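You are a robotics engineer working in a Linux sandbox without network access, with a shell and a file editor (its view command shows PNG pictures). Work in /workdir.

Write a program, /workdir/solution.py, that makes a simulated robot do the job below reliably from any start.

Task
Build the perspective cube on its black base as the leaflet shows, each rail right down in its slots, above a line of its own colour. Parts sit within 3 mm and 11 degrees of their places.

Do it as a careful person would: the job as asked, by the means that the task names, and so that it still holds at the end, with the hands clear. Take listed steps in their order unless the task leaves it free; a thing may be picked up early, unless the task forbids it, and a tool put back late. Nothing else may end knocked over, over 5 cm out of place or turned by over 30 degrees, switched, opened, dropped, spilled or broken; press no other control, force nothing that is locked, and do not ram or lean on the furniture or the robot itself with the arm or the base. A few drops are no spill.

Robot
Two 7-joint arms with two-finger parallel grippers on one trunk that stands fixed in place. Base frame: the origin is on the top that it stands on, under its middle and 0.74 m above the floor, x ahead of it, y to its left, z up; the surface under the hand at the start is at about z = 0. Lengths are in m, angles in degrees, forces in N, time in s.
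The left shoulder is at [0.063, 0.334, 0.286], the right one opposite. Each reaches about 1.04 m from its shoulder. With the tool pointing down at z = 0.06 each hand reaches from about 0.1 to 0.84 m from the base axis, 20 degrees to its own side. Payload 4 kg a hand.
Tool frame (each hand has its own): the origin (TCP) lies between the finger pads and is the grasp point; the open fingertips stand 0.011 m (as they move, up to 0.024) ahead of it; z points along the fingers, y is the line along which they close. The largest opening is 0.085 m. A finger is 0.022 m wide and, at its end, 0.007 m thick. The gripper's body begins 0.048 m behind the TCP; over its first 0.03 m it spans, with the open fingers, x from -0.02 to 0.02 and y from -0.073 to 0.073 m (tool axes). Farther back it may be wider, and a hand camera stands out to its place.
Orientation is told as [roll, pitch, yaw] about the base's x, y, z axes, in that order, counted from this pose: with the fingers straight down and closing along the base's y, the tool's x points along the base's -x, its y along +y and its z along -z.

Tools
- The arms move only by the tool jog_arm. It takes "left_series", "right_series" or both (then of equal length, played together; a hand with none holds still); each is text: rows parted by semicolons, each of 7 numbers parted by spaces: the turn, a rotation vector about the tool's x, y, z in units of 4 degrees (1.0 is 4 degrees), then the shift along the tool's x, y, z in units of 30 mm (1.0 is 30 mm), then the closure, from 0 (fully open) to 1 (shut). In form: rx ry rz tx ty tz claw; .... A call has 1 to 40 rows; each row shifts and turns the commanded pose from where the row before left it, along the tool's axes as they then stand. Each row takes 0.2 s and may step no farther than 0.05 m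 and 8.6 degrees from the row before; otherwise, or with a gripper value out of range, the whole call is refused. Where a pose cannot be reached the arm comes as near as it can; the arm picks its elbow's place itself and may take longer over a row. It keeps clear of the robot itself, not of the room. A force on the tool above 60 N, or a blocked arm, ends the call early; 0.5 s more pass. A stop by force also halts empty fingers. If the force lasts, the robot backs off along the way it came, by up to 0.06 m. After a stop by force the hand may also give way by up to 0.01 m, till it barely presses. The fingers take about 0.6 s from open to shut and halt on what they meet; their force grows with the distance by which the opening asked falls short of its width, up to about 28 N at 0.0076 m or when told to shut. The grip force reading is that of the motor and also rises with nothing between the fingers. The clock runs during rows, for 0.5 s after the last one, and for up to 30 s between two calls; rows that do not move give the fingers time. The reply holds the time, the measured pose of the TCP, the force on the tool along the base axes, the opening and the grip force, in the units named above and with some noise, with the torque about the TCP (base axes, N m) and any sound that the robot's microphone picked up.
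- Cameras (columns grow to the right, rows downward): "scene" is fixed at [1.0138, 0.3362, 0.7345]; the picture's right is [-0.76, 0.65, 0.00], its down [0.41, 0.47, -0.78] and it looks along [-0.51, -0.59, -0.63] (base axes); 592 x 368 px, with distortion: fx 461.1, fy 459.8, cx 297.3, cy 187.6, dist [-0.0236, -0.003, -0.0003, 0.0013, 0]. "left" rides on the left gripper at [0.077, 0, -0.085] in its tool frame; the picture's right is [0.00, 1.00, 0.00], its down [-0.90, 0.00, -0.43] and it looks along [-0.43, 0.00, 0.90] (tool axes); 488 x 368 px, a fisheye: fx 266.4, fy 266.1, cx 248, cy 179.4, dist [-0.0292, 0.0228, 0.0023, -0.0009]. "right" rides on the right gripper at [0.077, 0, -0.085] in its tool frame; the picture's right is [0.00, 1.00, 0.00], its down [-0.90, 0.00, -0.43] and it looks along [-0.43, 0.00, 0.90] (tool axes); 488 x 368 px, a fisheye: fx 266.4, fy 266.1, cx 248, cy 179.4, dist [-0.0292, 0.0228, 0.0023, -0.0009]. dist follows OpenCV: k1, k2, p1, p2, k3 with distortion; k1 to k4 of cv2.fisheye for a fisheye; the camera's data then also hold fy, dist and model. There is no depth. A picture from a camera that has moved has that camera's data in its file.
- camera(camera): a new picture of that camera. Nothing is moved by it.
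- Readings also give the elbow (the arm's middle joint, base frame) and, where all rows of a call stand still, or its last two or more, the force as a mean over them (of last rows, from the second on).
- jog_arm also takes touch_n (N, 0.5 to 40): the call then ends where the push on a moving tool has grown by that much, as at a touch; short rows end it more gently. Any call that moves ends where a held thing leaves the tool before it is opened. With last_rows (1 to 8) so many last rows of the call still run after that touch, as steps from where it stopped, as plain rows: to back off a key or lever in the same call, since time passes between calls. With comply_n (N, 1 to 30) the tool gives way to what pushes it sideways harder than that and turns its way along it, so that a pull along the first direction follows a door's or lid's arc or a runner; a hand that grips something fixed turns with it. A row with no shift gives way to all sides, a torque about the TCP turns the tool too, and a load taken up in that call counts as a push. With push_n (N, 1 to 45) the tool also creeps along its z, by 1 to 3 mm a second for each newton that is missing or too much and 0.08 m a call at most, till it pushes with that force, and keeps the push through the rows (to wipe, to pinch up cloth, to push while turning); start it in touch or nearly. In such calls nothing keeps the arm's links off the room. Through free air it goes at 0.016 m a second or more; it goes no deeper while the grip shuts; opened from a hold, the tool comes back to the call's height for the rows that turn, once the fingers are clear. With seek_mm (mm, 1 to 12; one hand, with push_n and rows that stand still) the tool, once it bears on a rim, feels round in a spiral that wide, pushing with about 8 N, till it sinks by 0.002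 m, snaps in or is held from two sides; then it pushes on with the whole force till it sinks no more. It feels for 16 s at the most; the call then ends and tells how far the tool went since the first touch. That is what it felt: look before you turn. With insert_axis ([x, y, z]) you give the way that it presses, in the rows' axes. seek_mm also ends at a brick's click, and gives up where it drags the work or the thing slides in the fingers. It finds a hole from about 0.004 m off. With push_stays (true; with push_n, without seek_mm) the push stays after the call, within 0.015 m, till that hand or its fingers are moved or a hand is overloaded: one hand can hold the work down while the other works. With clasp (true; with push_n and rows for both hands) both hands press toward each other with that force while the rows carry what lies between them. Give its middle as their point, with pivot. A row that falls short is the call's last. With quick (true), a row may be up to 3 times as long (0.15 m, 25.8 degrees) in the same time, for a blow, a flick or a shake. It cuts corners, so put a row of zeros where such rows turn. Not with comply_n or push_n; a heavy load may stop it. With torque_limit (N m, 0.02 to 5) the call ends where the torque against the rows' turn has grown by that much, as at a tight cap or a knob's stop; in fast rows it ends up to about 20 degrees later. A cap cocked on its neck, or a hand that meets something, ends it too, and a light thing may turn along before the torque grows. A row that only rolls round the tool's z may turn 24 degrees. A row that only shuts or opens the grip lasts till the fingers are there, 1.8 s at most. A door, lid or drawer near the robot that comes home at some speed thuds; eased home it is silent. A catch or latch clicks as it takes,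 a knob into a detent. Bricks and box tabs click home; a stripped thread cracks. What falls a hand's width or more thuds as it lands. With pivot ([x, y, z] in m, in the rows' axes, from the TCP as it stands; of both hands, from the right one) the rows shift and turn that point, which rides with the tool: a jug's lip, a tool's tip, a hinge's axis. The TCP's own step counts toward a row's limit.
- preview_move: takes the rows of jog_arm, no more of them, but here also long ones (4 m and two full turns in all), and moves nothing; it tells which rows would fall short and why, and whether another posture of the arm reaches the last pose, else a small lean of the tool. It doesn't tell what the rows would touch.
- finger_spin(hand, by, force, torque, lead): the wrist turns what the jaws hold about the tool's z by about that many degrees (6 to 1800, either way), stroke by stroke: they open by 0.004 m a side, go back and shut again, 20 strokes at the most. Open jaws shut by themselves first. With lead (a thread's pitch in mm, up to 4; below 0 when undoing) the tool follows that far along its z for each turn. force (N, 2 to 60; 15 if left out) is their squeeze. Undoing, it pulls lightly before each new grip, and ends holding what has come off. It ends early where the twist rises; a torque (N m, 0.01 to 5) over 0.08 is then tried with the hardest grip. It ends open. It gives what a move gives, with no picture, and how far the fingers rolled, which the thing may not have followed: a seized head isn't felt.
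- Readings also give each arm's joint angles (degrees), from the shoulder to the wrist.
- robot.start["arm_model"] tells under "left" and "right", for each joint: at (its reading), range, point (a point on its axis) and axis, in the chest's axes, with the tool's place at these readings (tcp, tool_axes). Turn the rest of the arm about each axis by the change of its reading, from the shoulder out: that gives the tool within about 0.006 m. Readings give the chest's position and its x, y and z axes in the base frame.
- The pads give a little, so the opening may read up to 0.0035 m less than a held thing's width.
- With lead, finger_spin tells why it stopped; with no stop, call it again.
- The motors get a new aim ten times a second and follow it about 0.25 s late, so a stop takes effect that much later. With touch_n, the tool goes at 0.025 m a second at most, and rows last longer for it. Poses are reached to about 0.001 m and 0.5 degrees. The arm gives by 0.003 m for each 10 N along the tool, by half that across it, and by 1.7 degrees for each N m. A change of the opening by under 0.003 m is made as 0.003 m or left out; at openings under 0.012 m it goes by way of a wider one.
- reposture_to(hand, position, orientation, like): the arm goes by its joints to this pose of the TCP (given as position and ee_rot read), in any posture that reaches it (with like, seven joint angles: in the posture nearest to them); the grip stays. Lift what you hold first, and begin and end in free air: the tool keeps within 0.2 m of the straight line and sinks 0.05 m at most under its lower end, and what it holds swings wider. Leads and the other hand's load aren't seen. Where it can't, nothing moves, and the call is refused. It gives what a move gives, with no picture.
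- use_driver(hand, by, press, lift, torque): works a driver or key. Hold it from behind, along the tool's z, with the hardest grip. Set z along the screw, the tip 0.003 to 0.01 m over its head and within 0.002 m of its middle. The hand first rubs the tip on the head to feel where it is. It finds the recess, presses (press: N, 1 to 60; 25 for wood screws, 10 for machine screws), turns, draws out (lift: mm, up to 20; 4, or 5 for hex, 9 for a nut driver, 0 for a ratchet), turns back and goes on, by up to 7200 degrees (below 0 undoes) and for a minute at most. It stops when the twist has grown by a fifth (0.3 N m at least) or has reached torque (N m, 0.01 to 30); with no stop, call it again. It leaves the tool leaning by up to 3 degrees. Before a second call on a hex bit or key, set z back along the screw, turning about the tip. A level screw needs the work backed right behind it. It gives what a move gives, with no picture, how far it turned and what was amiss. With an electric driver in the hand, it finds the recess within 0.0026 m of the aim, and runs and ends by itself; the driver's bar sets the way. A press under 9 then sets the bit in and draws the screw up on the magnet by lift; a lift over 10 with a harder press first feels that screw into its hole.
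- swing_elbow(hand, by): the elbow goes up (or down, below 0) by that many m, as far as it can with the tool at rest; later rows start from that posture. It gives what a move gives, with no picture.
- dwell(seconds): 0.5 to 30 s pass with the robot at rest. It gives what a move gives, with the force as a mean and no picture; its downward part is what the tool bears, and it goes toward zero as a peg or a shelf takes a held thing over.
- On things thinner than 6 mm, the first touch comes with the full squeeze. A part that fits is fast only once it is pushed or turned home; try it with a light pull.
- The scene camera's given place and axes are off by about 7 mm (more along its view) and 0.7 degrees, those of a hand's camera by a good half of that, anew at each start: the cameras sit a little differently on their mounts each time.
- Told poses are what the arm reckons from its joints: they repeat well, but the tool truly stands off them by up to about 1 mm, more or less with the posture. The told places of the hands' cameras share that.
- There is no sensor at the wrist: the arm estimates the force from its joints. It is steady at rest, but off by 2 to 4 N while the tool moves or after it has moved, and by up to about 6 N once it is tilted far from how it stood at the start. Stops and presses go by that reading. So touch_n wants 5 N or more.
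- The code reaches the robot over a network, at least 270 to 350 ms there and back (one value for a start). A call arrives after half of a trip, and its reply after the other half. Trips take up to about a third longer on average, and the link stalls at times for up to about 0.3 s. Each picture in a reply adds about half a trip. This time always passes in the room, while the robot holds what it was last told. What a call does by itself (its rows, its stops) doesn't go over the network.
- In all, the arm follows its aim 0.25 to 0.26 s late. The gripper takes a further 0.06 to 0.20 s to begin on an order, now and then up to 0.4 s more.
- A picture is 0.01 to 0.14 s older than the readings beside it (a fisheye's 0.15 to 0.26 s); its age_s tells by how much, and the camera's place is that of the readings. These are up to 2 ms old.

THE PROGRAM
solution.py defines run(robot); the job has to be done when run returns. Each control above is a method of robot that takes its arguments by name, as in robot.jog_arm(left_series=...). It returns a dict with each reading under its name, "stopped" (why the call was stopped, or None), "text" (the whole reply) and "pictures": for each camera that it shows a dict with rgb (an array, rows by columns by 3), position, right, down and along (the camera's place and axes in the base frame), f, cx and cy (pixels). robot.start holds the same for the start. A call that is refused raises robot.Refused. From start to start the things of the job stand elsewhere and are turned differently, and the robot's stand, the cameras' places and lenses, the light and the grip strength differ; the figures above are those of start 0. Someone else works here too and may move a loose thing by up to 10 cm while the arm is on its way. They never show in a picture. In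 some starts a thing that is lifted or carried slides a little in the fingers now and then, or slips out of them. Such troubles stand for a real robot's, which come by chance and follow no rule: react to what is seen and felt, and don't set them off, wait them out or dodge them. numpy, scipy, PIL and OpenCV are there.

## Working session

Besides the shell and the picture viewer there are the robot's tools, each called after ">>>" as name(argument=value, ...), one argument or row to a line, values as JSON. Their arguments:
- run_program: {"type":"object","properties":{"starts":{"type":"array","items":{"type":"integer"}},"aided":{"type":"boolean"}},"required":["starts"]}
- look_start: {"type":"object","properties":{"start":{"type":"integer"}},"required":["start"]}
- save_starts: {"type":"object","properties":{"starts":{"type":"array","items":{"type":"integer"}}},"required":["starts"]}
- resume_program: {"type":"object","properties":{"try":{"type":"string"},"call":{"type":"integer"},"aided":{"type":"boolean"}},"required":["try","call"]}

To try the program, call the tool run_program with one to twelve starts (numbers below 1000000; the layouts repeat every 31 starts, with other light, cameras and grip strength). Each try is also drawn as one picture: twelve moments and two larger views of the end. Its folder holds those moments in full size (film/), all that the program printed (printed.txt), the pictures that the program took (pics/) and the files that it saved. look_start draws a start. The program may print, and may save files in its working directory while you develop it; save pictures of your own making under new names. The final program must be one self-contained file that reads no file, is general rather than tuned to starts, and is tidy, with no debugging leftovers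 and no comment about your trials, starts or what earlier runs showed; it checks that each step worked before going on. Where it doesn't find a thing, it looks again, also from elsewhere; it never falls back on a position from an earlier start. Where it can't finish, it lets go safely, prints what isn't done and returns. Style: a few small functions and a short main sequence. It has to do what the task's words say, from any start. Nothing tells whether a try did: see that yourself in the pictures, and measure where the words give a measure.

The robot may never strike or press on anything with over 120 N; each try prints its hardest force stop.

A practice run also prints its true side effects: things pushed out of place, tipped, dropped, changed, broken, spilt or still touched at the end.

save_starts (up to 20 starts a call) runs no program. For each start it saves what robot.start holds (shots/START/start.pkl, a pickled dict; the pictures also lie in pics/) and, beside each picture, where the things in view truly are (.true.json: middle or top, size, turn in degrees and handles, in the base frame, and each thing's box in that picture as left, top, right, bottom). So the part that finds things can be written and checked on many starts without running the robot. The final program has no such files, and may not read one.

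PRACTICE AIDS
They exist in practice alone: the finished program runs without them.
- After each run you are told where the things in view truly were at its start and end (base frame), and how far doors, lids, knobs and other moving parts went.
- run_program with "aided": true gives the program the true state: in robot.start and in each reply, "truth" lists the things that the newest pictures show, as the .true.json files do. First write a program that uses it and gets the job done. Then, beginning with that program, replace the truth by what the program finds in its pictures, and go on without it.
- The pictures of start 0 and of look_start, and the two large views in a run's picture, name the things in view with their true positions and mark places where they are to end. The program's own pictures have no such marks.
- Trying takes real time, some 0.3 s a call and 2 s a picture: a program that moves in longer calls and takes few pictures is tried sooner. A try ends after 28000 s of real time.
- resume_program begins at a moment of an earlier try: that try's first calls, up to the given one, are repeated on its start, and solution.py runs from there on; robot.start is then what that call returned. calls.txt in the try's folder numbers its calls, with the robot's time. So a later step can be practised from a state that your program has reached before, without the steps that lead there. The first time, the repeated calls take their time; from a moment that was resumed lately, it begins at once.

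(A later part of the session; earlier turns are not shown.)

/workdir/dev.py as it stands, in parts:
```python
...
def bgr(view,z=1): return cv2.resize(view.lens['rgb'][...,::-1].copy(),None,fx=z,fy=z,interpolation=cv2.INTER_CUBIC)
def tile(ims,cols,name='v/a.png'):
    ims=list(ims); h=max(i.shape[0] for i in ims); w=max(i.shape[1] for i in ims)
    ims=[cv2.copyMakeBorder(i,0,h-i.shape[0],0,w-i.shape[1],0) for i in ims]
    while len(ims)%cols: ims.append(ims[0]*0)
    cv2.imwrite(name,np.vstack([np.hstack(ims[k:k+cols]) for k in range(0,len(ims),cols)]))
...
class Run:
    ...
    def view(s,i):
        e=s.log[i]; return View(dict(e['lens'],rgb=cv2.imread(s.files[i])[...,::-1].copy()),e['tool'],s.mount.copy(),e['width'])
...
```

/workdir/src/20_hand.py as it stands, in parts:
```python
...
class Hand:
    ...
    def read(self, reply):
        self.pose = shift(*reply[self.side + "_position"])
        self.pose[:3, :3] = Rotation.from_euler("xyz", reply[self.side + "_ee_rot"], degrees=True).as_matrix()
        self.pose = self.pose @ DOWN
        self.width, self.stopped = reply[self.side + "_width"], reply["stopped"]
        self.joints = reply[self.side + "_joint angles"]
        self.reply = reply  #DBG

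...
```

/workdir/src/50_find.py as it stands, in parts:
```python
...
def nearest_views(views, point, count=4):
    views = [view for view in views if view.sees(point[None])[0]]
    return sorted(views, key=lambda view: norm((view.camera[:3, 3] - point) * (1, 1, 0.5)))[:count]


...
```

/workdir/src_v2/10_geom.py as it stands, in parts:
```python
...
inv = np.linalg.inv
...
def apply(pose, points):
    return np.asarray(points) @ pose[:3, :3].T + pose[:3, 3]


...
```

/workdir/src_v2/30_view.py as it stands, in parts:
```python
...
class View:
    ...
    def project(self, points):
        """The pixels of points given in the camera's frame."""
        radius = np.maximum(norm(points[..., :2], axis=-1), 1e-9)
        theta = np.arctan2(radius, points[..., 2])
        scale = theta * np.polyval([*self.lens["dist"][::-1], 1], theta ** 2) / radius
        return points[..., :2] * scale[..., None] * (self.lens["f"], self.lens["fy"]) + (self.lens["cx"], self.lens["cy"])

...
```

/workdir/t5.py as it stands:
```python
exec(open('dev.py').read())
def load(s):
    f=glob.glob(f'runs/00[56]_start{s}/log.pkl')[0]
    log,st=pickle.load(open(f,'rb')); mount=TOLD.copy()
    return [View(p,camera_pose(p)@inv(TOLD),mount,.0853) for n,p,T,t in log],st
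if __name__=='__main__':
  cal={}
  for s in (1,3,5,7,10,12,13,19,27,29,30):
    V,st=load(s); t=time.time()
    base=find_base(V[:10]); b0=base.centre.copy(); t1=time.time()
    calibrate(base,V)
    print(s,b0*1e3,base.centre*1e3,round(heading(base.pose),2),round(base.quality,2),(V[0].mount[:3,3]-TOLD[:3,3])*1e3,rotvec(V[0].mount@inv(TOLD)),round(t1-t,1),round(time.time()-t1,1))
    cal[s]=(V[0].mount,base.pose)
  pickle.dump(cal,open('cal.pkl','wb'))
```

```bash
cd /workdir && cat src/70_job.py src/75_mend.py src/80_main.py src/90_debug.py drop_hook.py resume.py x2.py dev.py
```

```text
# ---------------------------------------------------------------- picking and placing

def recheck(bench, part, view, spread):
    """A part as a close view shows it, sought around where it was last seen."""
    offsets = grid((-15, 15, 1), (-15, 15, 1), (0, 0, 1))
    others = [other for other in bench.parts if other is not part]
    guesses = [part] + best_guesses(part.kind, [part.pose], offsets, [view], others)
    return max((refit(guess, [view], others, spread) for guess in guesses), key=lambda fit: fit.quality)


def pick(bench, part, way, grip):
    """Takes a part with a grip, after a close look, and lifts it a little."""
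    hand, grip = bench.hand, way @ grip
    hand.opening = thickness(part.kind) + PLAY
    part.misses += 2
    bench.travel(part.pose @ grip @ shift(z=-HOVER))
    tilt = 0.3 if np.abs(part.pose[2, :3]).max() > 0.9999 else 3
    view = bench.look()
    seen = recheck(bench, part, view, (4, 4, 1, tilt, tilt, 4))
    note("pick", show(seen), "was", show(part), against_truth(seen))  #DBG
    if seen.quality < 0.45:
        raise Setback("the %s part is no longer there" % part.kind)
    part.pose = seen.pose
    tool, hover = part.pose @ grip, part.pose @ grip @ shift(z=0.008 - HOVER)
    if turn_right_way(part, [view], bench.parts) or bench.room(tool, hand.opening, bench.obstacles(part)) == 0:
        raise Setback("the %s part lies otherwise than it seemed" % part.kind)
    hand.move(hover)
    if hand.feel(tool, 8) < 0.004:
        hand.set_opening(0)
    if abs(hand.width - thickness(part.kind)) > 0.004:
        hand.set_opening(max(hand.width, thickness(part.kind)) + PLAY)
        hand.move(hover)
        raise Setback("the fingers did not get hold of the %s part" % part.kind)
    bench.loose.remove(part)
    bench.held, bench.in_hand, bench.taken_from = part, inv(grip), part.pose
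    bench.in_hand[[0, 2], 3] = apply(inv(hand.pose), part.centre)[[0, 2]]
    hand.move(shift(z=0.035) @ hand.pose, pace=0.4)


def check_hold(bench, hand):
    if hand.width < 0.005:
        raise Setback("the %s part has slipped out of the fingers" % bench.held.kind)


def measure_hold(bench, view):
    """Sees how the part sits in the fingers; it may have slid or swung between the pads."""
    part, tool = bench.held, view.tool
    part.pose = tool @ bench.in_hand
    pads = shift(*apply(tool, (0, 0, 0.015))) @ turn(z=heading(tool))
    swung = [pads @ turn(y=pitch) @ inv(pads) @ part.pose for pitch in range(-24, 25, 3)]
    sought, spread = (0, 0.4) if part.kind == "blue" else (16, 2)  # a post's outline tells little of its distance
    offsets = grid((-sought, sought, 1), (0, 0, 1), (-18, 10, 1)) @ pads[:3, :3].T
    fits = [refit(guess, [view], [], (spread, 0.3, 2, 0.3, 1.5, 0.3), about=pads)
            for guess in [part] + best_guesses(part.kind, swung, offsets, [view], [])]
    best = max(fits, key=lambda fit: fit.quality + 0.12 * (fit is fits[0]))
    note("hold q%.2f (%.2f) slid" % (best.quality, fits[0].quality), apply(inv(tool), best.centre) / MM - bench.in_hand[:3, 3] / MM, rotvec(inv(tool) @ best.pose @ inv(bench.in_hand)), against_truth(best))  #DBG
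    if best.quality > 0.35:
        part.pose, bench.in_hand = best.pose, inv(tool) @ best.pose


def measure_bearers(bench, seat, view):
    """Sees exactly where the parts are that the held part is to go on."""
    others = bench.parts + [bench.held]
    for part in [bearer.part for bearer, _ in seat.anchors] or [bench.base]:
        if part.kind == "blue":
            seen = refit(part, [view], others, (1, 1, 0.2, 1, 1, 2), about=shift(*apply(part.pose, (0, 0, -0.065))))
        else:
            seen = refit(part, [view], others, (1, 1, 0.2, 0.05, 0.05, 0.1 if part is bench.base else 2))
        note("bearer", show(seen), "moved", (seen.centre - part.centre) / MM, against_truth(seen))  #DBG
        if seen.quality > 0.4:
            part.pose = seen.pose


def rail_entry(end, press):
    """A rail's poses over its seat: one end dips in and is set against its block, then the other end follows."""
    foot = shift(end * 0.064, 0, -0.009)
    return [shift(end * along * MM, 0, height * MM) @ foot @ turn(y=end * tilt) @ inv(foot)
            for along, height, tilt in ((-3, 34, 5), (-3, 24, 5), (press, 24, 5), (press, 23, 0), (0, 20, 0))]


def way_in(bench, seat, grip, attempt):
    """The tool's poses from just above a seat down into it; later attempts aim a little differently."""
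    target, cloud = seat.pose(bench.base), bench.obstacles()
    ahead = turn(z=heading(target @ grip))[:3, 0]
    if len(seat.anchors) == 2:
        end = -np.sign(ahead @ target[:3, 0])
        entries = [[target @ pose for pose in rail_entry(side, 1.2 + 0.6 * attempt)] + [target] for side in (end, -end)]
    else:
        aside = shift(*ahead * (0, 0.0016, -0.0016, 0)[attempt])
        entries = [[shift(z=seat.depth + 0.005) @ aside @ target, shift(z=seat.depth / 2) @ aside @ target, target]]
    rooms = [min(bench.room(pose @ grip, bench.hand.width + PLAY, cloud) for pose in entry) for entry in entries]
    if max(rooms) == 0 or bench.hand.margin(target @ grip) < -6:
        raise Setback("the hand has no room as it holds the %s part" % seat.kind)
    return [pose @ grip for pose in entries[np.argmax(np.minimum(rooms, 0.008))]]


def lower(bench, seat, way, attempt=0):
    """Lowers the held part into a seat; returns how far above it the part has stopped."""
    hand = bench.hand
    tool = seat.pose(bench.base) @ inv(bench.in_hand @ way)
    back = -unit(tool[:3, 0] * (1, 1, 0)) * (0.01 if len(seat.anchors) == 2 else 0.025)
    bench.travel(shift(*back[:2], seat.depth + 0.025) @ tool)
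    check_hold(bench, hand)
    view = bench.look()
    measure_hold(bench, view)
    measure_bearers(bench, seat, view)
    first, *entry, home = way_in(bench, seat, inv(bench.in_hand @ way), attempt)
    hand.move(shift(z=0.007) @ first, first)
    if all(hand.feel(pose, 12) < 0.004 for pose in entry):
        hand.feel(shift(z=-0.006) @ home, 12)
    check_hold(bench, hand)
    note("short %.1f" % ((hand.pose[2, 3] - home[2, 3]) / MM))  #DBG
    return hand.pose[2, 3] - home[2, 3]


def release(bench):
    """Lets go of the held part, draws back and sees where it has come to rest."""
    hand, part = bench.hand, bench.held
    part.pose, bench.held = hand.pose @ bench.in_hand, None
    bench.loose.append(part)
    roomy = bench.room(hand.pose, hand.width + 2 * PLAY, bench.obstacles(part)) > 0.002
    hand.set_opening(hand.width + PLAY * (2 if roomy else 1))
    hand.move(shift(z=HOVER) @ hand.pose, pace=0.6)
    seen = recheck(bench, part, bench.look(), (2, 2, 2, 1, 1, 3))
    note("placed", show(seen), "moved", (seen.centre - part.centre) / MM, against_truth(seen))  #DBG
    part.pose, part.quality = seen.pose, seen.quality


def fill(bench, seat, part, way, grip):
    """Brings a part into a seat and checks that it sits there."""
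    pick(bench, part, way, grip)
    for attempt in range(4):
        short = lower(bench, seat, way, attempt)
        if short < 0.003:
            break
        bench.hand.move(shift(z=max(seat.depth + 0.012 - short, 0.005)) @ bench.hand.pose, pace=0.3)
    else:
        raise Setback("%s does not go in" % seat.name)
    release(bench)
    if part.quality > 0.45:
        seat.accept(part, bench.base)
    if not seat.part:
        raise Setback("%s is not seen in its place" % seat.name)
    bench.loose.remove(part)


# ---------------------------------------------------------------- parts that lie awkwardly

def lay_down(bench, rest, way):
    lower(bench, Seat("", bench.held.kind, inv(bench.base.pose) @ rest), way)
    release(bench)


def roll_over(bench):
    """The left hand takes the held rail by its end and gives it a quarter turn between the opened fingers."""
    hand, helper = bench.hand, bench.helper
    lying = max(SPUN[bench.held.kind], key=lambda way: (bench.in_hand @ way)[0, 0] - (bench.in_hand @ way)[2, 2])
    bench.travel(shift(0.45, -0.15, 0.35) @ turn(z=-90) @ inv(bench.in_hand @ lying))
    measure_hold(bench, bench.look())
    vice = hand.pose @ bench.in_hand @ lying @ shift(-0.062) @ turn(y=90) @ turn(z=180)
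    helper.opening = 0.04
    helper.move(vice @ shift(z=-0.07))
    helper.feel(vice, 8)
    helper.set_opening(0)
    check_hold(bench, helper)
    hand.set_opening(0.045)
    helper.play([vice @ turn(z=roll) for roll in (*range(6, 91, 6), 90, 90)])
    hand.set_opening(0)
    check_hold(bench, hand)
    bench.in_hand = bench.in_hand @ turn(x=90)
    helper.set_opening(0.04)
    helper.play([vice @ turn(z=90) @ shift(z=-back) for back in (0.02, 0.05, 0.08)]
                + [vice @ turn(z=roll) @ shift(z=-0.08) for roll in range(84, -1, -6)])
    park(helper)


def drag_clear(bench, part):
    """Draws a hemmed-in part toward free room, with the shut fingertips on its top."""
    hand, cloud = bench.hand, bench.obstacles(part)
    beside = cloud[cloud[:, 2] > bottom(part.kind, part.pose) + 0.004]
    top = part.centre + (0, 0, thickness(part.kind) / 2 / np.abs(part.pose[2, :3]).max() + fingertip(0))
    steps = [turn(z=way)[:3, 0] * 0.035 for way in range(0, 360, 30)]
    step = max(steps, key=lambda step: sum(min(distances(beside, shift(*s * step) @ part.pose, part.shape.boxes).min(), 0.02)
                                           for s in (0.25, 0.5, 1)))
    tools = [shift(*top) @ turn(z=yaw) @ DOWN for yaw in range(0, 360, 15)]
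    tool = max(tools, key=lambda tool: min(min(bench.room(pose, 0, cloud), hand.margin(pose) * MM) + 0.002 * abs(tool[:3, 0] @ unit(step))
                                           for pose in (tool, shift(*step) @ tool)))
    if min(bench.room(pose, 0, cloud) for pose in (tool, shift(*step) @ tool)) == 0 or hand.margin(tool) < 0:
        raise Setback("the %s part cannot be reached" % part.kind)
    note("drag", show(part), step / MM, heading(tool))  #DBG
    hand.opening = 0
    bench.travel(shift(z=0.02) @ tool)
    hand.feel(shift(z=-0.006) @ tool, 6)
    hand.play([shift(*s * step) @ hand.pose for s in np.linspace(0, 1, 10)], push_n=8)
    hand.move(shift(z=0.03) @ hand.pose)


def rearrange(bench, parts):
    """Makes one of the parts easier to use: lays it down elsewhere and better side up, or draws it clear."""
    for part in sorted(parts, key=lambda part: part.misses):
        for rest in resting_poses(bench, part) if can_take(bench, part, part.pose, part.pose) else ():
            choice = choose(bench, [part], rest, SPUN[part.kind])
            if choice:
                _, way, grip = choice
                pick(bench, part, way, grip)
                if part.kind in ("red", "green") and abs(way[2, 2]) < 0.5 and grip[2, 2] < -0.9:
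                    roll_over(bench)
                    way = turn(x=-90) @ way
                return lay_down(bench, rest, way)
    part = min(parts, key=lambda part: part.misses)
    part.misses += 1
    drag_clear(bench, part)


def park(helper):
    helper.move(helper.from_polar(15, 0.36, 0.4, 60))


def free_hands(bench):
    """Lays down what the right hand still holds, where it came from if that can be done, and parks the left one."""
    hand, part = bench.hand, bench.held
    park(bench.helper)
    if part and hand.width > 0.005:
        cloud = bench.obstacles()
        for rest, way in ((rest, way) for rest in (bench.taken_from, *resting_poses(bench, part)) for way in SPUN[part.kind]):
            tool = rest @ inv(bench.in_hand @ way)
            if strain(bench, part.kind, tool, shift(z=HOVER) @ tool, cloud) < np.inf:
                return lay_down(bench, rest, way)
    bench.held = None


# ---------------------------------------------------------------- the job

ATTEMPTS = 20


def build(bench):
    """Fills the empty seats in order. Whatever lies loose on the base is dealt with first."""
    for seat in bench.empty_seats:
        note("=====", seat.name)  #DBG
        strays = [part for part in bench.loose if np.abs(apply(inv(bench.base.pose), part.centre)[:2]).max() < 0.125]
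        parts = strays or [part for part in bench.loose if part.kind == seat.kind]
        if not parts:
            raise Setback("no part was found for %s" % seat.name)
        choice = choose(bench, [part for part in parts if part.kind == seat.kind], seat.pose(bench.base), ALIKE[seat.kind])
        if not choice:
            return rearrange(bench, parts)
        fill(bench, seat, *choice)


def run(robot):
    bench = Bench(robot)
    for attempt in range(ATTEMPTS + 1):
        try:
            free_hands(bench)
            survey(bench, attempt)
            if not bench.empty_seats or attempt == ATTEMPTS:
                break
            build(bench)
        except (Setback, robot.Refused) as setback:
            print("Setback:", setback)
            note("SETBACK", setback)  #DBG
    print("Not done:", ", ".join(seat.name for seat in bench.empty_seats) or "nothing")


import pickle, traceback
np.set_printoptions(precision=2, suppress=True, linewidth=200)
LOG, TRUTH, LINES = [], [], []
NAME = {"block": "corner block", "red": "red rail", "green": "green rail"}


def note(*a):
    LINES.append(" ".join(map(str, a)))


def show(p):
    return "%s %s yaw %.1f tilt %.1f q%.2f" % (p.kind, np.round(p.centre / MM, 1), np.degrees(np.arctan2(p.pose[1, 0], p.pose[0, 0])), angle(np.abs(p.pose[2, 2])), p.quality)


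def against_truth(p):
    ts = [t for t in TRUTH if t["name"] == NAME.get(p.kind)]
    if not ts:
        return ""
    t = min(ts, key=lambda t: norm(p.centre - t["centre"]))
    m = 360 if p.kind == "block" else 180
    return "TRUTH err %s yaw %.1f tilt %s" % (np.round((p.centre - t["centre"]) / MM, 1), (np.degrees(np.arctan2(p.pose[1, 0], p.pose[0, 0])) - t["yaw"] + m / 2) % m - m / 2, t["tilt"])


def keep(bench, picture):
    pk = lambda ps: [(p.kind, p.pose.copy()) for p in ps if p is not None]
    LOG.append(dict(lens={k: v for k, v in picture.items() if k != "rgb"}, call=Spy.calls, tool=bench.hand.pose.copy(), mount=bench.mount.copy(), width=bench.hand.width, base=pk([bench.base]), built=pk(bench.built), loose=pk(bench.loose), leaflet=pk(bench.standing), held=bench.held and (bench.held.kind, bench.in_hand.copy()), truth=list(TRUTH)))
    note("look", len(LOG) - 1)


class Spy:
    calls = 0

    def __init__(self, robot):
        self.robot, self.start, self.Refused = robot, robot.start, robot.Refused

    def __getattr__(self, name):
        def call(**k):
            r = getattr(self.robot, name)(**k)
            Spy.calls += 1
            if name == "camera" and r.get("truth") is not None:
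                TRUTH[:] = r["truth"]
            for word in ("thud", "click", "crack", "left the", "leaves", "slid", "slip"):
                if word in r.get("text", ""):
                    note("HEARD", [l for l in r["text"].split("\n") if word in l][0][:200])
            return r
        return call


real_run = run


def run(robot):
    try:
        real_run(Spy(robot))
    except Exception:
        note(traceback.format_exc())
        print(traceback.format_exc()[-600:])
    finally:
        open("notes.txt", "w").write("\n".join(LINES))
        pickle.dump(LOG, open("log.pkl", "wb"))


# practice only: lets parts fall in mid-travel to rehearse the recovery
RNG = np.random.default_rng(1)
PLAN_DROPS = {}
real_lower = lower


def lower(bench, seat, way, attempt=0):
    if seat.name in PLAN_DROPS and attempt == 0:
        share = PLAN_DROPS.pop(seat.name)
        hand = bench.hand
        tool = shift(z=seat.depth + 0.025) @ seat.pose(bench.base) @ inv(bench.in_hand @ way)
        goals = bench.route(hand.pose, tool)
        poses = [p for a, b in zip((hand.pose,) + goals, goals) for p in hand.path(a, b)]
        k = int(share * (len(poses) - 5))
        poses = poses[:k + 4]
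        steps = [inv(a) @ b for a, b in zip([hand.pose] + poses, poses)]
        rows = [" ".join("%.5f" % v for v in (*rotvec(s) / 4, *s[:3, 3] / 0.03, 1 if i < k else 1 - (hand.width + 0.012) / 0.0853)) for i, s in enumerate(steps)]
        for first in range(0, len(rows), 40):
            hand.read(bench.robot.jog_arm(right_series=";".join(rows[first:first + 40])))
        hand.set_opening(0.06)
        hand.set_opening(0)
        note("DROPPED", seat.name, "row", k, "at", poses[min(k + 1, len(poses) - 1)][:3, 3])
        raise Setback("practice drop")
    return real_lower(bench, seat, way, attempt)


hook_run = run


def run(robot):
    global RNG
    RNG = np.random.default_rng(int(robot.start["pictures"]["right"]["rgb"][::9, ::9].sum()))
    for seat in leaflet_order():
        if RNG.random() < DROP_RATE:
            PLAN_DROPS[seat.name] = RNG.random() ** 2 * 0.7
    hook_run(robot)
# resume.py RUN CALL [extra.py] : append a shim that restores the bench's state at that call
import sys,glob,pickle
d=glob.glob('runs/'+sys.argv[1])[0]; call=int(sys.argv[2]); log=pickle.load(open(d+'/log.pkl','rb'))
e=[x for x in log if x['call']<=call][-1]; e={k:v for k,v in e.items() if k not in('lens','truth')}
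first=[x for x in log if x['loose']][0]
s=int(d.split('start')[1].split('_')[0])%31
st=pickle.load(open(f'shots/{s}/start.pkl','rb'))
blob=pickle.dumps((e,first['loose'],st['arm_model']),2)
open('solution.py','a').write('''

STATE = pickle.loads(%r)
RealBench = Bench


def Bench(robot):
    e, first, model = STATE
    robot.start = dict(robot.start, arm_model=model, pictures=robot.camera(camera="right")["pictures"])
    b = RealBench(robot)
    b.mount[:] = e["mount"]
    b.base, b.standing = Part(*e["base"][0]), [Part(*p) for p in e["leaflet"]]
    b.loose = [Part(*p) for p in e["loose"]]
    for p in e["built"]:
        for seat in b.seats:
            seat.accept(Part(*p), b.base)
    b.spots = [b.base.centre] + [np.r_[p[:2, 3], TRAY_TOP] for k, p in first if abs(bottom(k, p) - TRAY_TOP) < 0.003 and k != "blue"]
    b.hand.opening = b.hand.width
    return b
''' % blob)
if len(sys.argv)>3: open('solution.py','a').write(open(sys.argv[3]).read())


def real_run(robot):
    bench = Bench(robot)
    free_hands(bench)
    survey(bench, 0)
    greens = sorted([p for p in bench.loose if p.kind == "green"], key=lambda p: p.centre[0])
    part, other = greens[2], greens[3]
    _, way, grip = choose(bench, [part], part.pose, ALIKE["green"])
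    rest = shift(0.012) @ part.pose
    pick(bench, part, way, grip)
    note("ROLL")
    roll_over(bench)
    note("ROLLED")
    lay_down(bench, rest, turn(x=-90) @ way)
    hand = bench.hand
    # push it against its neighbour
    hand.opening = 0
    tool = shift(part.centre[0] - 0.022, part.centre[1], 0.04) @ turn(z=90) @ DOWN
    hand.move(shift(z=0.05) @ tool, tool)
    hand.feel(shift(other.centre[0] - 0.018 - 0.009 - 0.007 - 0.002 - tool[0, 3]) @ tool, 15)
    hand.move(shift(-0.005, 0, 0.05) @ hand.pose)
    for k in range(3):
        survey(bench, k)
        parts = [p for p in bench.loose if p.kind == "green" and abs(p.pose[2, 2]) < 0.5]
        if not parts:
            break
        note("REARRANGE")
        rearrange(bench, parts)
    # is the base loose?
    hand.opening = 0
    tool = shift(*bench.base.centre[:2], 0.04) @ shift(0.14) @ turn(z=90) @ DOWN
    bench.travel(shift(z=0.03) @ tool)
    hand.move(tool)
    note("BASE PUSH", hand.feel(shift(-0.025) @ tool, 15))
    hand.move(shift(0.01, 0, 0.1) @ hand.pose)
    note("base", show(bench.base), show(refit(bench.base, [bench.look()], [], (10, 10, .1, .1, .1, 3), reaches=(20, 12, 8, 4, 2))))
import glob,pickle,time,sys
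exec(''.join(open(f).read() for f in sorted(glob.glob('/workdir/src/[0-8]*.py'))))
np.set_printoptions(precision=2,suppress=True,linewidth=170)
TOLD=shift(.0764,.0001,-.0849); TOLD[:3,:3]=[[0,-.90255,-.43058],[1,0,0],[0,-.43058,.90255]]
def draw_boxes(im,view,pose,boxes,z=1,col=(0,255,255)):
    for c in boxes:
        for e in box_edges(c):
            q=apply(inv(view.camera)@pose,np.linspace(*e,12)); q=q[q[:,2]>0.005]
            if len(q)>1: cv2.polylines(im,[((view.project(q)+.5)*z*16-8).astype(np.int32)],False,col,1,cv2.LINE_AA,4)
def bgr(view,z=1): return cv2.resize(view.lens['rgb'][...,::-1].copy(),None,fx=z,fy=z,interpolation=cv2.INTER_CUBIC)
def tile(ims,cols,name='v/a.png'):
    ims=list(ims); h=max(i.shape[0] for i in ims); w=max(i.shape[1] for i in ims)
    ims=[cv2.copyMakeBorder(i,0,h-i.shape[0],0,w-i.shape[1],0) for i in ims]
    while len(ims)%cols: ims.append(ims[0]*0)
    cv2.imwrite(name,np.vstack([np.hstack(ims[k:k+cols]) for k in range(0,len(ims),cols)]))
def note(*a): pass
def lean(a): return angle(a[2])
NAME={'block':'corner block','red':'red rail','green':'green rail'}
def show(p): return "%s %s yaw %.1f tilt %.1f q%.2f" % (p.kind, np.round(p.centre / MM, 1), np.degrees(np.arctan2(p.pose[1, 0], p.pose[0, 0])), angle(np.abs(p.pose[2, 2])), p.quality)
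def against_truth(p): return ''
class Run:
    def __init__(s,d):
        s.d=sorted(glob.glob(f'/workdir/runs/{d}*'))[0]; s.log=pickle.load(open(s.d+'/log.pkl','rb'))
        s.files=sorted(glob.glob(s.d+'/pics/*_right.png'),key=lambda f:int(f.split('/')[-1].split('_')[0]))[-len(s.log):]
        s.notes=open(s.d+'/notes.txt').read().split('\n'); s.mount=s.log[-1]['mount']
    def view(s,i):
        e=s.log[i]; return View(dict(e['lens'],rgb=cv2.imread(s.files[i])[...,::-1].copy()),e['tool'],s.mount.copy(),e['width'])
    def after(s,i):
        k=s.notes.index('look %d'%i); return s.notes[k+1] if k+1<len(s.notes) else ''
    def parts(s,i,*keys): return [Part(*p) for k in (keys or ('base','built','loose','leaflet')) for p in s.log[i][k]]
    def bench(s,i):
        class R: start=pickle.load(open('/workdir/shots/3/start.pkl','rb'))
        b=Bench(R); b.mount=s.mount; b.base=s.parts(i,'base')[0]; [seat.accept(p,b.base) for p in s.parts(i,'built') for seat in b.seats]; b.loose=s.parts(i,'loose'); b.standing=s.parts(i,'leaflet'); b.hand.pose=s.log[i]['tool']; return b
def draw_part(im,view,part,others=(),z=1,col=(255,255,0)):
    _,px,_=view.outline(part,others,inv(view.camera)@part.pose)
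    for p in (px+.5)*z-.5: cv2.circle(im,(int(round(p[0]*16)),int(round(p[1]*16))),12,col,-1,cv2.LINE_AA,4)
```

```bash
cd /workdir && ls runs && cat rep.sh sim.py t7.py && ls runs/013_start4 runs/013_start4/film | head -40
```

```text
003_start0
004_start0
005_start1
006_start10
006_start12
006_start13
006_start15
006_start19
006_start26
006_start27
006_start29
006_start3
006_start30
006_start5
006_start7
007_start3
008_start3
009_start3
010_start1
010_start15
010_start26
010_start7
011_start15
011_start2
011_start4
011_start41
011_start58
011_start7
012_start15
013_start4
#!/bin/bash
# rep.sh run from to : filtered notes
sed -n "/===== $2/,/===== $3/p" runs/$1*/notes.txt | grep -v "^jog" | cut -c1-${4:-190}
# offline planning check on all layouts, with true places and an ideal arm
exec(open('dev.py').read())
import json
notes=[]
def note(*a): notes.append(' '.join(map(str,a)))
def layout(s):
    T={}
    for f in glob.glob(f'shots/{s}/pics/*.true.json'):
        for t in json.load(open(f))['things']: T[tuple(t['centre'])]=t
    T=list(T.values()); K={v:k for k,v in NAME.items()}
    class R: start=pickle.load(open(f'shots/{s}/start.pkl','rb'))
    b=Bench(R); G=[t for t in T if t['name']=='green rail']
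    bx=max(t['centre'][0] for t in G)-.155; by=np.median([t['centre'][1] for t in G])-.235
    b.base=Part('base',shift(bx,by,.027))
    b.loose=[Part(K[t['name']],shift(*t['centre'])@turn(z=t['yaw'])) for t in T]+[Part('blue',shift(bx-.095,by+y,.092)) for y in(-.27,-.19,.19,.27)]
    b.standing=find_racks([p for p in b.loose if p.kind=='blue'])+[Part('leaflet',shift(bx-.285,by-.31,.129)@turn(y=-31))]
    b.spots=[b.base.centre]+[np.r_[p.centre[:2],TRAY_TOP] for p in b.loose if p.kind in('red','green')]
    b.hand.pose=b.hand.from_polar(0,.35,.32)
    return b
def step(b,seat):
    h=b.hand; tg=seat.pose(b.base); c=choose(b,[p for p in b.loose if p.kind==seat.kind],tg,ALIKE[seat.kind])
    if not c: return 'NOGRIP'
    part,way,grip=c; h.opening=h.width=thickness(seat.kind)+PLAY
    try:
        r=b.route(h.pose,part.pose@way@grip@shift(z=-HOVER)); h.pose=shift(z=.035)@part.pose@way@grip
        b.loose.remove(part); b.held=part; b.in_hand=inv(way@grip); h.opening=0; h.width=thickness(seat.kind)
        tool=tg@grip; back=-unit(tool[:3,0]*(1,1,0))*(0.01 if len(seat.anchors)==2 else .025)
        r2=b.route(h.pose,shift(*back[:2],seat.depth+.025)@tool)
    except Setback as e:
        return 'NOWAY'+str(bool(b.held))
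    finally:
        if part in b.loose: b.loose.remove(part)
        b.held=None; part.pose=tg; seat.part=part; h.pose=shift(z=HOVER)@tg@grip
    n=notes[-1].split(); return '%s/%s'%(n[n.index('cost')+1],n[n.index('pitch')+1])
if __name__=='__main__':
  for s in map(int,sys.argv[1:]):
    b=layout(s); t=time.time(); out=[]
    for seat in b.seats:
        r=step(b,seat); out.append(r)
        if r=='NOGRIP': break
    print(s,'x%.2f'%b.base.centre[0],' '.join(out),'%.0fs'%(time.time()-t),flush=True)
exec(open('t5.py').read().split("if __name__")[0])
cal=pickle.load(open('cal.pkl','rb'))
NAME={'block':'corner block','red':'red rail','green':'green rail'}
for s in map(int,sys.argv[1:]):
    V,st=load(s); V[0].mount[:]=cal[s][0]; V=V[:10]
    log=pickle.load(open(glob.glob(f'runs/00[56]_start{s}/log.pkl')[0],'rb'))[0]
    truth={tuple(t['centre']):t for l in log for t in l[3]}.values()
    known=[Part('base',cal[s][1])]
    for kind in ('blue','red','green','block'):
        t=time.time(); f=find_parts(kind,V,known,8 if kind=='block' else 4); known+=f
        out=[]
        for p in f:
            if kind=='blue': out.append('z%.1f q%.2f'%(p.centre[2]*1e3,p.quality)); continue
            tt=min((x for x in truth if x['name']==NAME[kind]),key=lambda x:norm(p.centre-x['centre']))
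            e=(p.centre-tt['centre'])*1e3; yaw=np.degrees(np.arctan2(p.pose[1,0],p.pose[0,0])); m=360 if kind=='block' else 180
            dy=(yaw-tt['yaw']+m/2)%m-m/2
            out.append(('q%.2f'%p.quality)+(' FALSE%s'%np.round(p.centre,2) if norm(e)>10 else '' if norm(e)<2 and abs(dy)<3 and abs(lean(p.pose[:3,2])-tt['tilt'])<4 else ' e%s y%.0f t%.0f/%d'%(np.round(e,1),dy,lean(p.pose[:3,2]),tt['tilt'])))
        print(s,kind,len(f),'%.1fs'%(time.time()-t),' '.join(out),end='\n' if kind in('green','block') else ' || ')
runs/013_start4:
calls.txt
film
film.png
log.pkl
notes.txt
pics
printed.txt
solution.py

runs/013_start4/film:
00_0s.png
01_16s.png
02_28s.png
03_45s.png
04_59s.png
05_89s.png
06_110s.png
07_128s.png
08_145s.png
09_162s.png
10_183s.png
11_211s.png
```

View /workdir/start0/pics/000_scene.png

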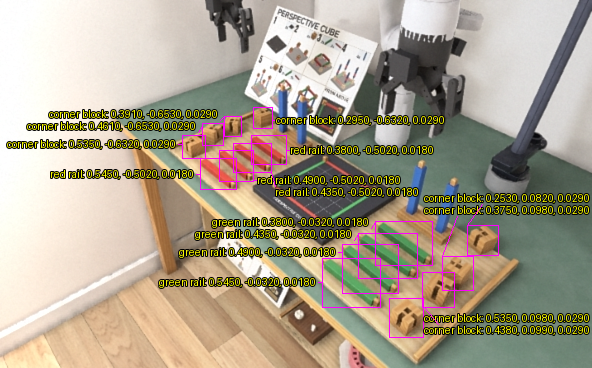

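```bash
cd /workdir && sed -n '/^ROLL$/,/^ROLLED/p' runs/013_start4/notes.txt | cut -c1-200; grep -n "^look\|^found\|^again\|BASE\|^base" runs/013_start4/notes.txt | tail -48 | cut -c1-170; python3 -c "
import pickle
s=pickle.load(open('shots/3/start.pkl','rb')); print(s['arm_model']['left']['range'])"
```

```text
ROLL
jog 16 {} off [ 0.72  0.5  -0.05] [-0.   0.  -0.3] w 17.9 F [-0.1, 1.8, 0.1] J [  28   16    5   77   -1   88 -113] None
look 16
hold q0.59 (0.59) slid [ 0.83  0.04 -0.33] [-0.   -1.1   0.05] TRUTH err [-0.9  0.3 -0.5] yaw 0.3 tilt 0
jog 16 {} off [-1.82 -1.55  0.41] [ 0.02 -0.11  0.07] w 40.0 F [2.6, -2.1, 1.9] J [  8  34   2 117 -95  87 151] None
jog 3 {} off [-0.14 -0.15 -0.53] [ 0.02 -0.11  0.1 ] w 40.0 F [1.4, -2.9, 1.0] J [  8  34   2 117 -95  87 151] None
jog 22 {'touch_n': 8} off [-0.07  0.49  0.38] [ 0.02  0.3  -0.18] w 39.5 F [0.8, -0.5, 3.3] J [  15   36   -1  114 -103   81  151] None
jog 3 {} off [ 0.1 -0.1 -0.2] [ 0.   -0.    0.02] w 17.9 F [1.0, -0.6, 3.4] J [  15   36   -1  114 -103   81  151] None
jog 3 {} off [-0.17 -0.28  0.21] [-0.01  0.08  0.03] w 44.8 F [0.0, 1.8, 0.5] J [  28   16    5   77   -1   88 -113] None
jog 17 {} off [-0.11  0.38  0.09] [-0.41 -0.12 -0.21] w 17.9 F [0.1, -2.6, 1.9] J [-28  82 -94 113  20   5 151] None
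jog 3 {} off [ 0.  -0.2  0. ] [0.  0.  0.1] w 17.9 F [0.4, 1.6, 0.2] J [  28   16    5   77   -1   88 -113] None
jog 3 {} off [0.2 0.1 0. ] [0. 0. 0.] w 39.5 F [-1.1, -3.7, 4.0] J [-28  82 -94 113  20   5 151] None
jog 18 {} off [ 0.56 -1.   -0.34] [-0.08 -0.    0.16] w 39.5 F [1.5, -1.2, 2.3] J [-40  78 -91 115 -23  15 103] None
jog 16 {} off [1.09 0.68 1.3 ] [ 0.1 -0.  -0. ] w 39.5 F [1.3, -1.3, -0.9] J [-70  20 -78  81  20  94  99] None
ROLLED
44:found green [385.1 -81.8  17.9] yaw 92.0 tilt 0.0 q0.81 TRUTH err [ 0.1  0.2 -0.1] yaw -0.0 tilt 0
45:found green [440.4 -81.7  18.3] yaw 88.1 tilt 0.0 q0.74 TRUTH err [0.4 0.3 0.3] yaw 0.1 tilt 0
46:found green [495.1 -81.8  17.6] yaw 91.0 tilt 0.0 q0.77 TRUTH err [ 0.1  0.2 -0.4] yaw -0.0 tilt 0
47:found block [ 228.8 -681.8   29.5] yaw 68.5 tilt 0.0 q0.75 TRUTH err [-0.2  0.2  0.5] yaw -0.5 tilt 0
48:found block [405.1  48.3  28.4] yaw -85.9 tilt 0.0 q0.82 TRUTH err [ 0.1  0.3 -0.6] yaw 0.1 tilt 0
49:found block [231.1   7.8  28.6] yaw 112.5 tilt 0.0 q0.69 TRUTH err [ 0.1 -0.2 -0.4] yaw 0.5 tilt 0
50:found block [ 484.7 -681.9   28.8] yaw -90.4 tilt 0.0 q0.75 TRUTH err [-0.3  0.1 -0.2] yaw -0.4 tilt 0
51:found block [303.9  40.2  28.2] yaw -7.4 tilt 0.0 q0.79 TRUTH err [-0.1  0.2 -0.8] yaw 0.6 tilt 0
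52:found block [ 404.7 -681.8   28.7] yaw 4.9 tilt 0.0 q0.79 TRUTH err [-0.3  0.2 -0.3] yaw -0.1 tilt 0
53:found block [ 324.7 -681.9   28.9] yaw 93.1 tilt 0.0 q0.78 TRUTH err [-0.3  0.1 -0.1] yaw 0.1 tilt 0
54:found block [525.   67.1  28.3] yaw -44.0 tilt 0.0 q0.77 TRUTH err [-0.   0.1 -0.7] yaw -0.0 tilt 0
57:look 15
65:look 16
79:look 17
89:look 18
97:look 19
99:look 20
101:look 21
103:look 22
105:look 23
107:look 24
109:look 25
111:look 26
113:look 27
115:look 28
116:again blue 0.81/0.3 blue 0.79/0.2 blue 0.78/0.4 blue 0.80/0.3 red 0.79/0.2 red 0.75/0.1 red 0.80/0.3 red 0.73/0.2 green 0.80/0.3 green 0.82/0.2 green 0.53/4.1 block 0
117:found blue [ 245.3 -126.8   92.4] yaw 1.9 tilt 0.0 q0.81 
118:found blue [ 244.7 -506.6   92.6] yaw -2.0 tilt 0.0 q0.79 
119:found blue [ 244.6 -587.    92.5] yaw 0.3 tilt 0.0 q0.78 
120:found blue [245.  -46.7  92.1] yaw -1.3 tilt 0.0 q0.80 
121:found red [ 384.4 -551.6   17.1] yaw 92.0 tilt 0.0 q0.79 TRUTH err [-0.6  0.4 -0.9] yaw 0.0 tilt 0
122:found red [ 329.2 -551.8   17. ] yaw 88.9 tilt 0.0 q0.75 TRUTH err [-0.8  0.2 -1. ] yaw -0.1 tilt 0
123:found red [ 439.8 -551.9   17.9] yaw 88.0 tilt 0.0 q0.80 TRUTH err [-0.2  0.1 -0.1] yaw -0.0 tilt 0
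124:found red [ 494.9 -551.8   17.4] yaw 90.9 tilt 0.0 q0.73 TRUTH err [-0.1  0.2 -0.6] yaw -0.1 tilt 0
125:found green [330.2 -81.5  18. ] yaw 89.0 tilt 0.0 q0.80 TRUTH err [ 0.2  0.5 -0. ] yaw -0.0 tilt 0
126:found green [385.3 -81.6  18. ] yaw 92.0 tilt 0.0 q0.82 TRUTH err [0.3 0.4 0. ] yaw 0.0 tilt 0
127:found green [499.2 -81.8  17.3] yaw 89.5 tilt 0.0 q0.53 TRUTH err [ 0.2  0.2 -0.7] yaw 0.5 tilt 0
128:found block [ 228.8 -681.9   29.7] yaw 69.1 tilt 0.0 q0.76 TRUTH err [-0.2  0.1  0.7] yaw 0.1 tilt 0
129:found block [405.2  48.3  28.7] yaw -86.0 tilt 0.0 q0.82 TRUTH err [ 0.2  0.3 -0.3] yaw 0.0 tilt 0
130:found block [231.2   8.1  28.2] yaw 112.1 tilt 0.0 q0.71 TRUTH err [ 0.2  0.1 -0.8] yaw 0.1 tilt 0
131:found block [ 484.8 -681.7   29.2] yaw -90.1 tilt 0.0 q0.73 TRUTH err [-0.2  0.3  0.2] yaw -0.1 tilt 0
132:found block [304.   40.3  28.3] yaw -7.5 tilt 0.0 q0.80 TRUTH err [ 0.   0.3 -0.7] yaw 0.5 tilt 0
133:found block [ 404.6 -681.8   28.6] yaw 4.9 tilt 0.0 q0.77 TRUTH err [-0.4  0.2 -0.4] yaw -0.1 tilt 0
134:found block [ 324.5 -682.    28.8] yaw 93.0 tilt 0.0 q0.77 TRUTH err [-0.5  0.  -0.2] yaw -0.0 tilt 0
135:found block [524.9  67.3  28. ] yaw -44.3 tilt 0.0 q0.78 TRUTH err [-0.1  0.3 -1. ] yaw -0.3 tilt 0
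140:BASE PUSH 0.0037858482474166636
143:look 29
144:base base [ 339.9 -317.    27.1] yaw 0.0 tilt 0.0 q0.88 base [ 338.7 -317.2   27.1] yaw 0.7 tilt 0.0 q0.50
[[-175.0, 175.0], [-126.0, 126.0], [-175.0, 175.0], [2.0, 145.0], [-175.0, 175.0], [-117.0, 117.0], [-175.0, 175.0]]
```

```bash
cd /workdir && cat > t30.py <<'E'
exec(open('dev.py').read())
r=Run('013_start4'); V=[r.view(i) for i in range(19,29)]
c=np.array([.481,-.082,.018]); near=nearest_views(V,c)
ims=[]
for v in near:
    p=v.project(apply(inv(v.camera),c)); im=bgr(v,4); x,y=(p*4).astype(int); 
    im=cv2.copyMakeBorder(im,300,300,300,300,0)[y:y+600,x:x+600]; ims.append(im[80:520,80:520])
tile(ims,2)
for t in r.log[27]['truth']+r.log[23]['truth']:
    if 'green' in t['name']: print(t)
E
OMP_NUM_THREADS=1 python3 t30.py
```

```text
{'name': 'green rail', 'centre': [0.499, -0.082, 0.018], 'size': [0.148, 0.018, 0.018], 'yaw': -91.0, 'tilt': 0, 'foot_top_z': [0.009, 0.027]}
{'name': 'green rail', 'centre': [0.481, -0.082, 0.018], 'size': [0.148, 0.018, 0.018], 'yaw': -91.0, 'tilt': 90, 'foot_top_z': [0.009, 0.027]}
{'name': 'green rail', 'centre': [0.385, -0.082, 0.018], 'size': [0.148, 0.018, 0.018], 'yaw': -88.0, 'tilt': 0, 'foot_top_z': [0.009, 0.027]}
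{'name': 'green rail', 'centre': [0.33, -0.082, 0.018], 'size': [0.148, 0.018, 0.018], 'yaw': -91.0, 'tilt': 0, 'foot_top_z': [0.009, 0.027]}
{'name': 'green rail', 'centre': [0.499, -0.082, 0.018], 'size': [0.148, 0.018, 0.018], 'yaw': -91.0, 'tilt': 0, 'foot_top_z': [0.009, 0.027]}
{'name': 'green rail', 'centre': [0.481, -0.082, 0.018], 'size': [0.148, 0.018, 0.018], 'yaw': -91.0, 'tilt': 90, 'foot_top_z': [0.009, 0.027]}
{'name': 'green rail', 'centre': [0.385, -0.082, 0.018], 'size': [0.148, 0.018, 0.018], 'yaw': -88.0, 'tilt': 0, 'foot_top_z': [0.009, 0.027]}
{'name': 'green rail', 'centre': [0.33, -0.082, 0.018], 'size': [0.148, 0.018, 0.018], 'yaw': -91.0, 'tilt': 0, 'foot_top_z': [0.009, 0.027]}
```

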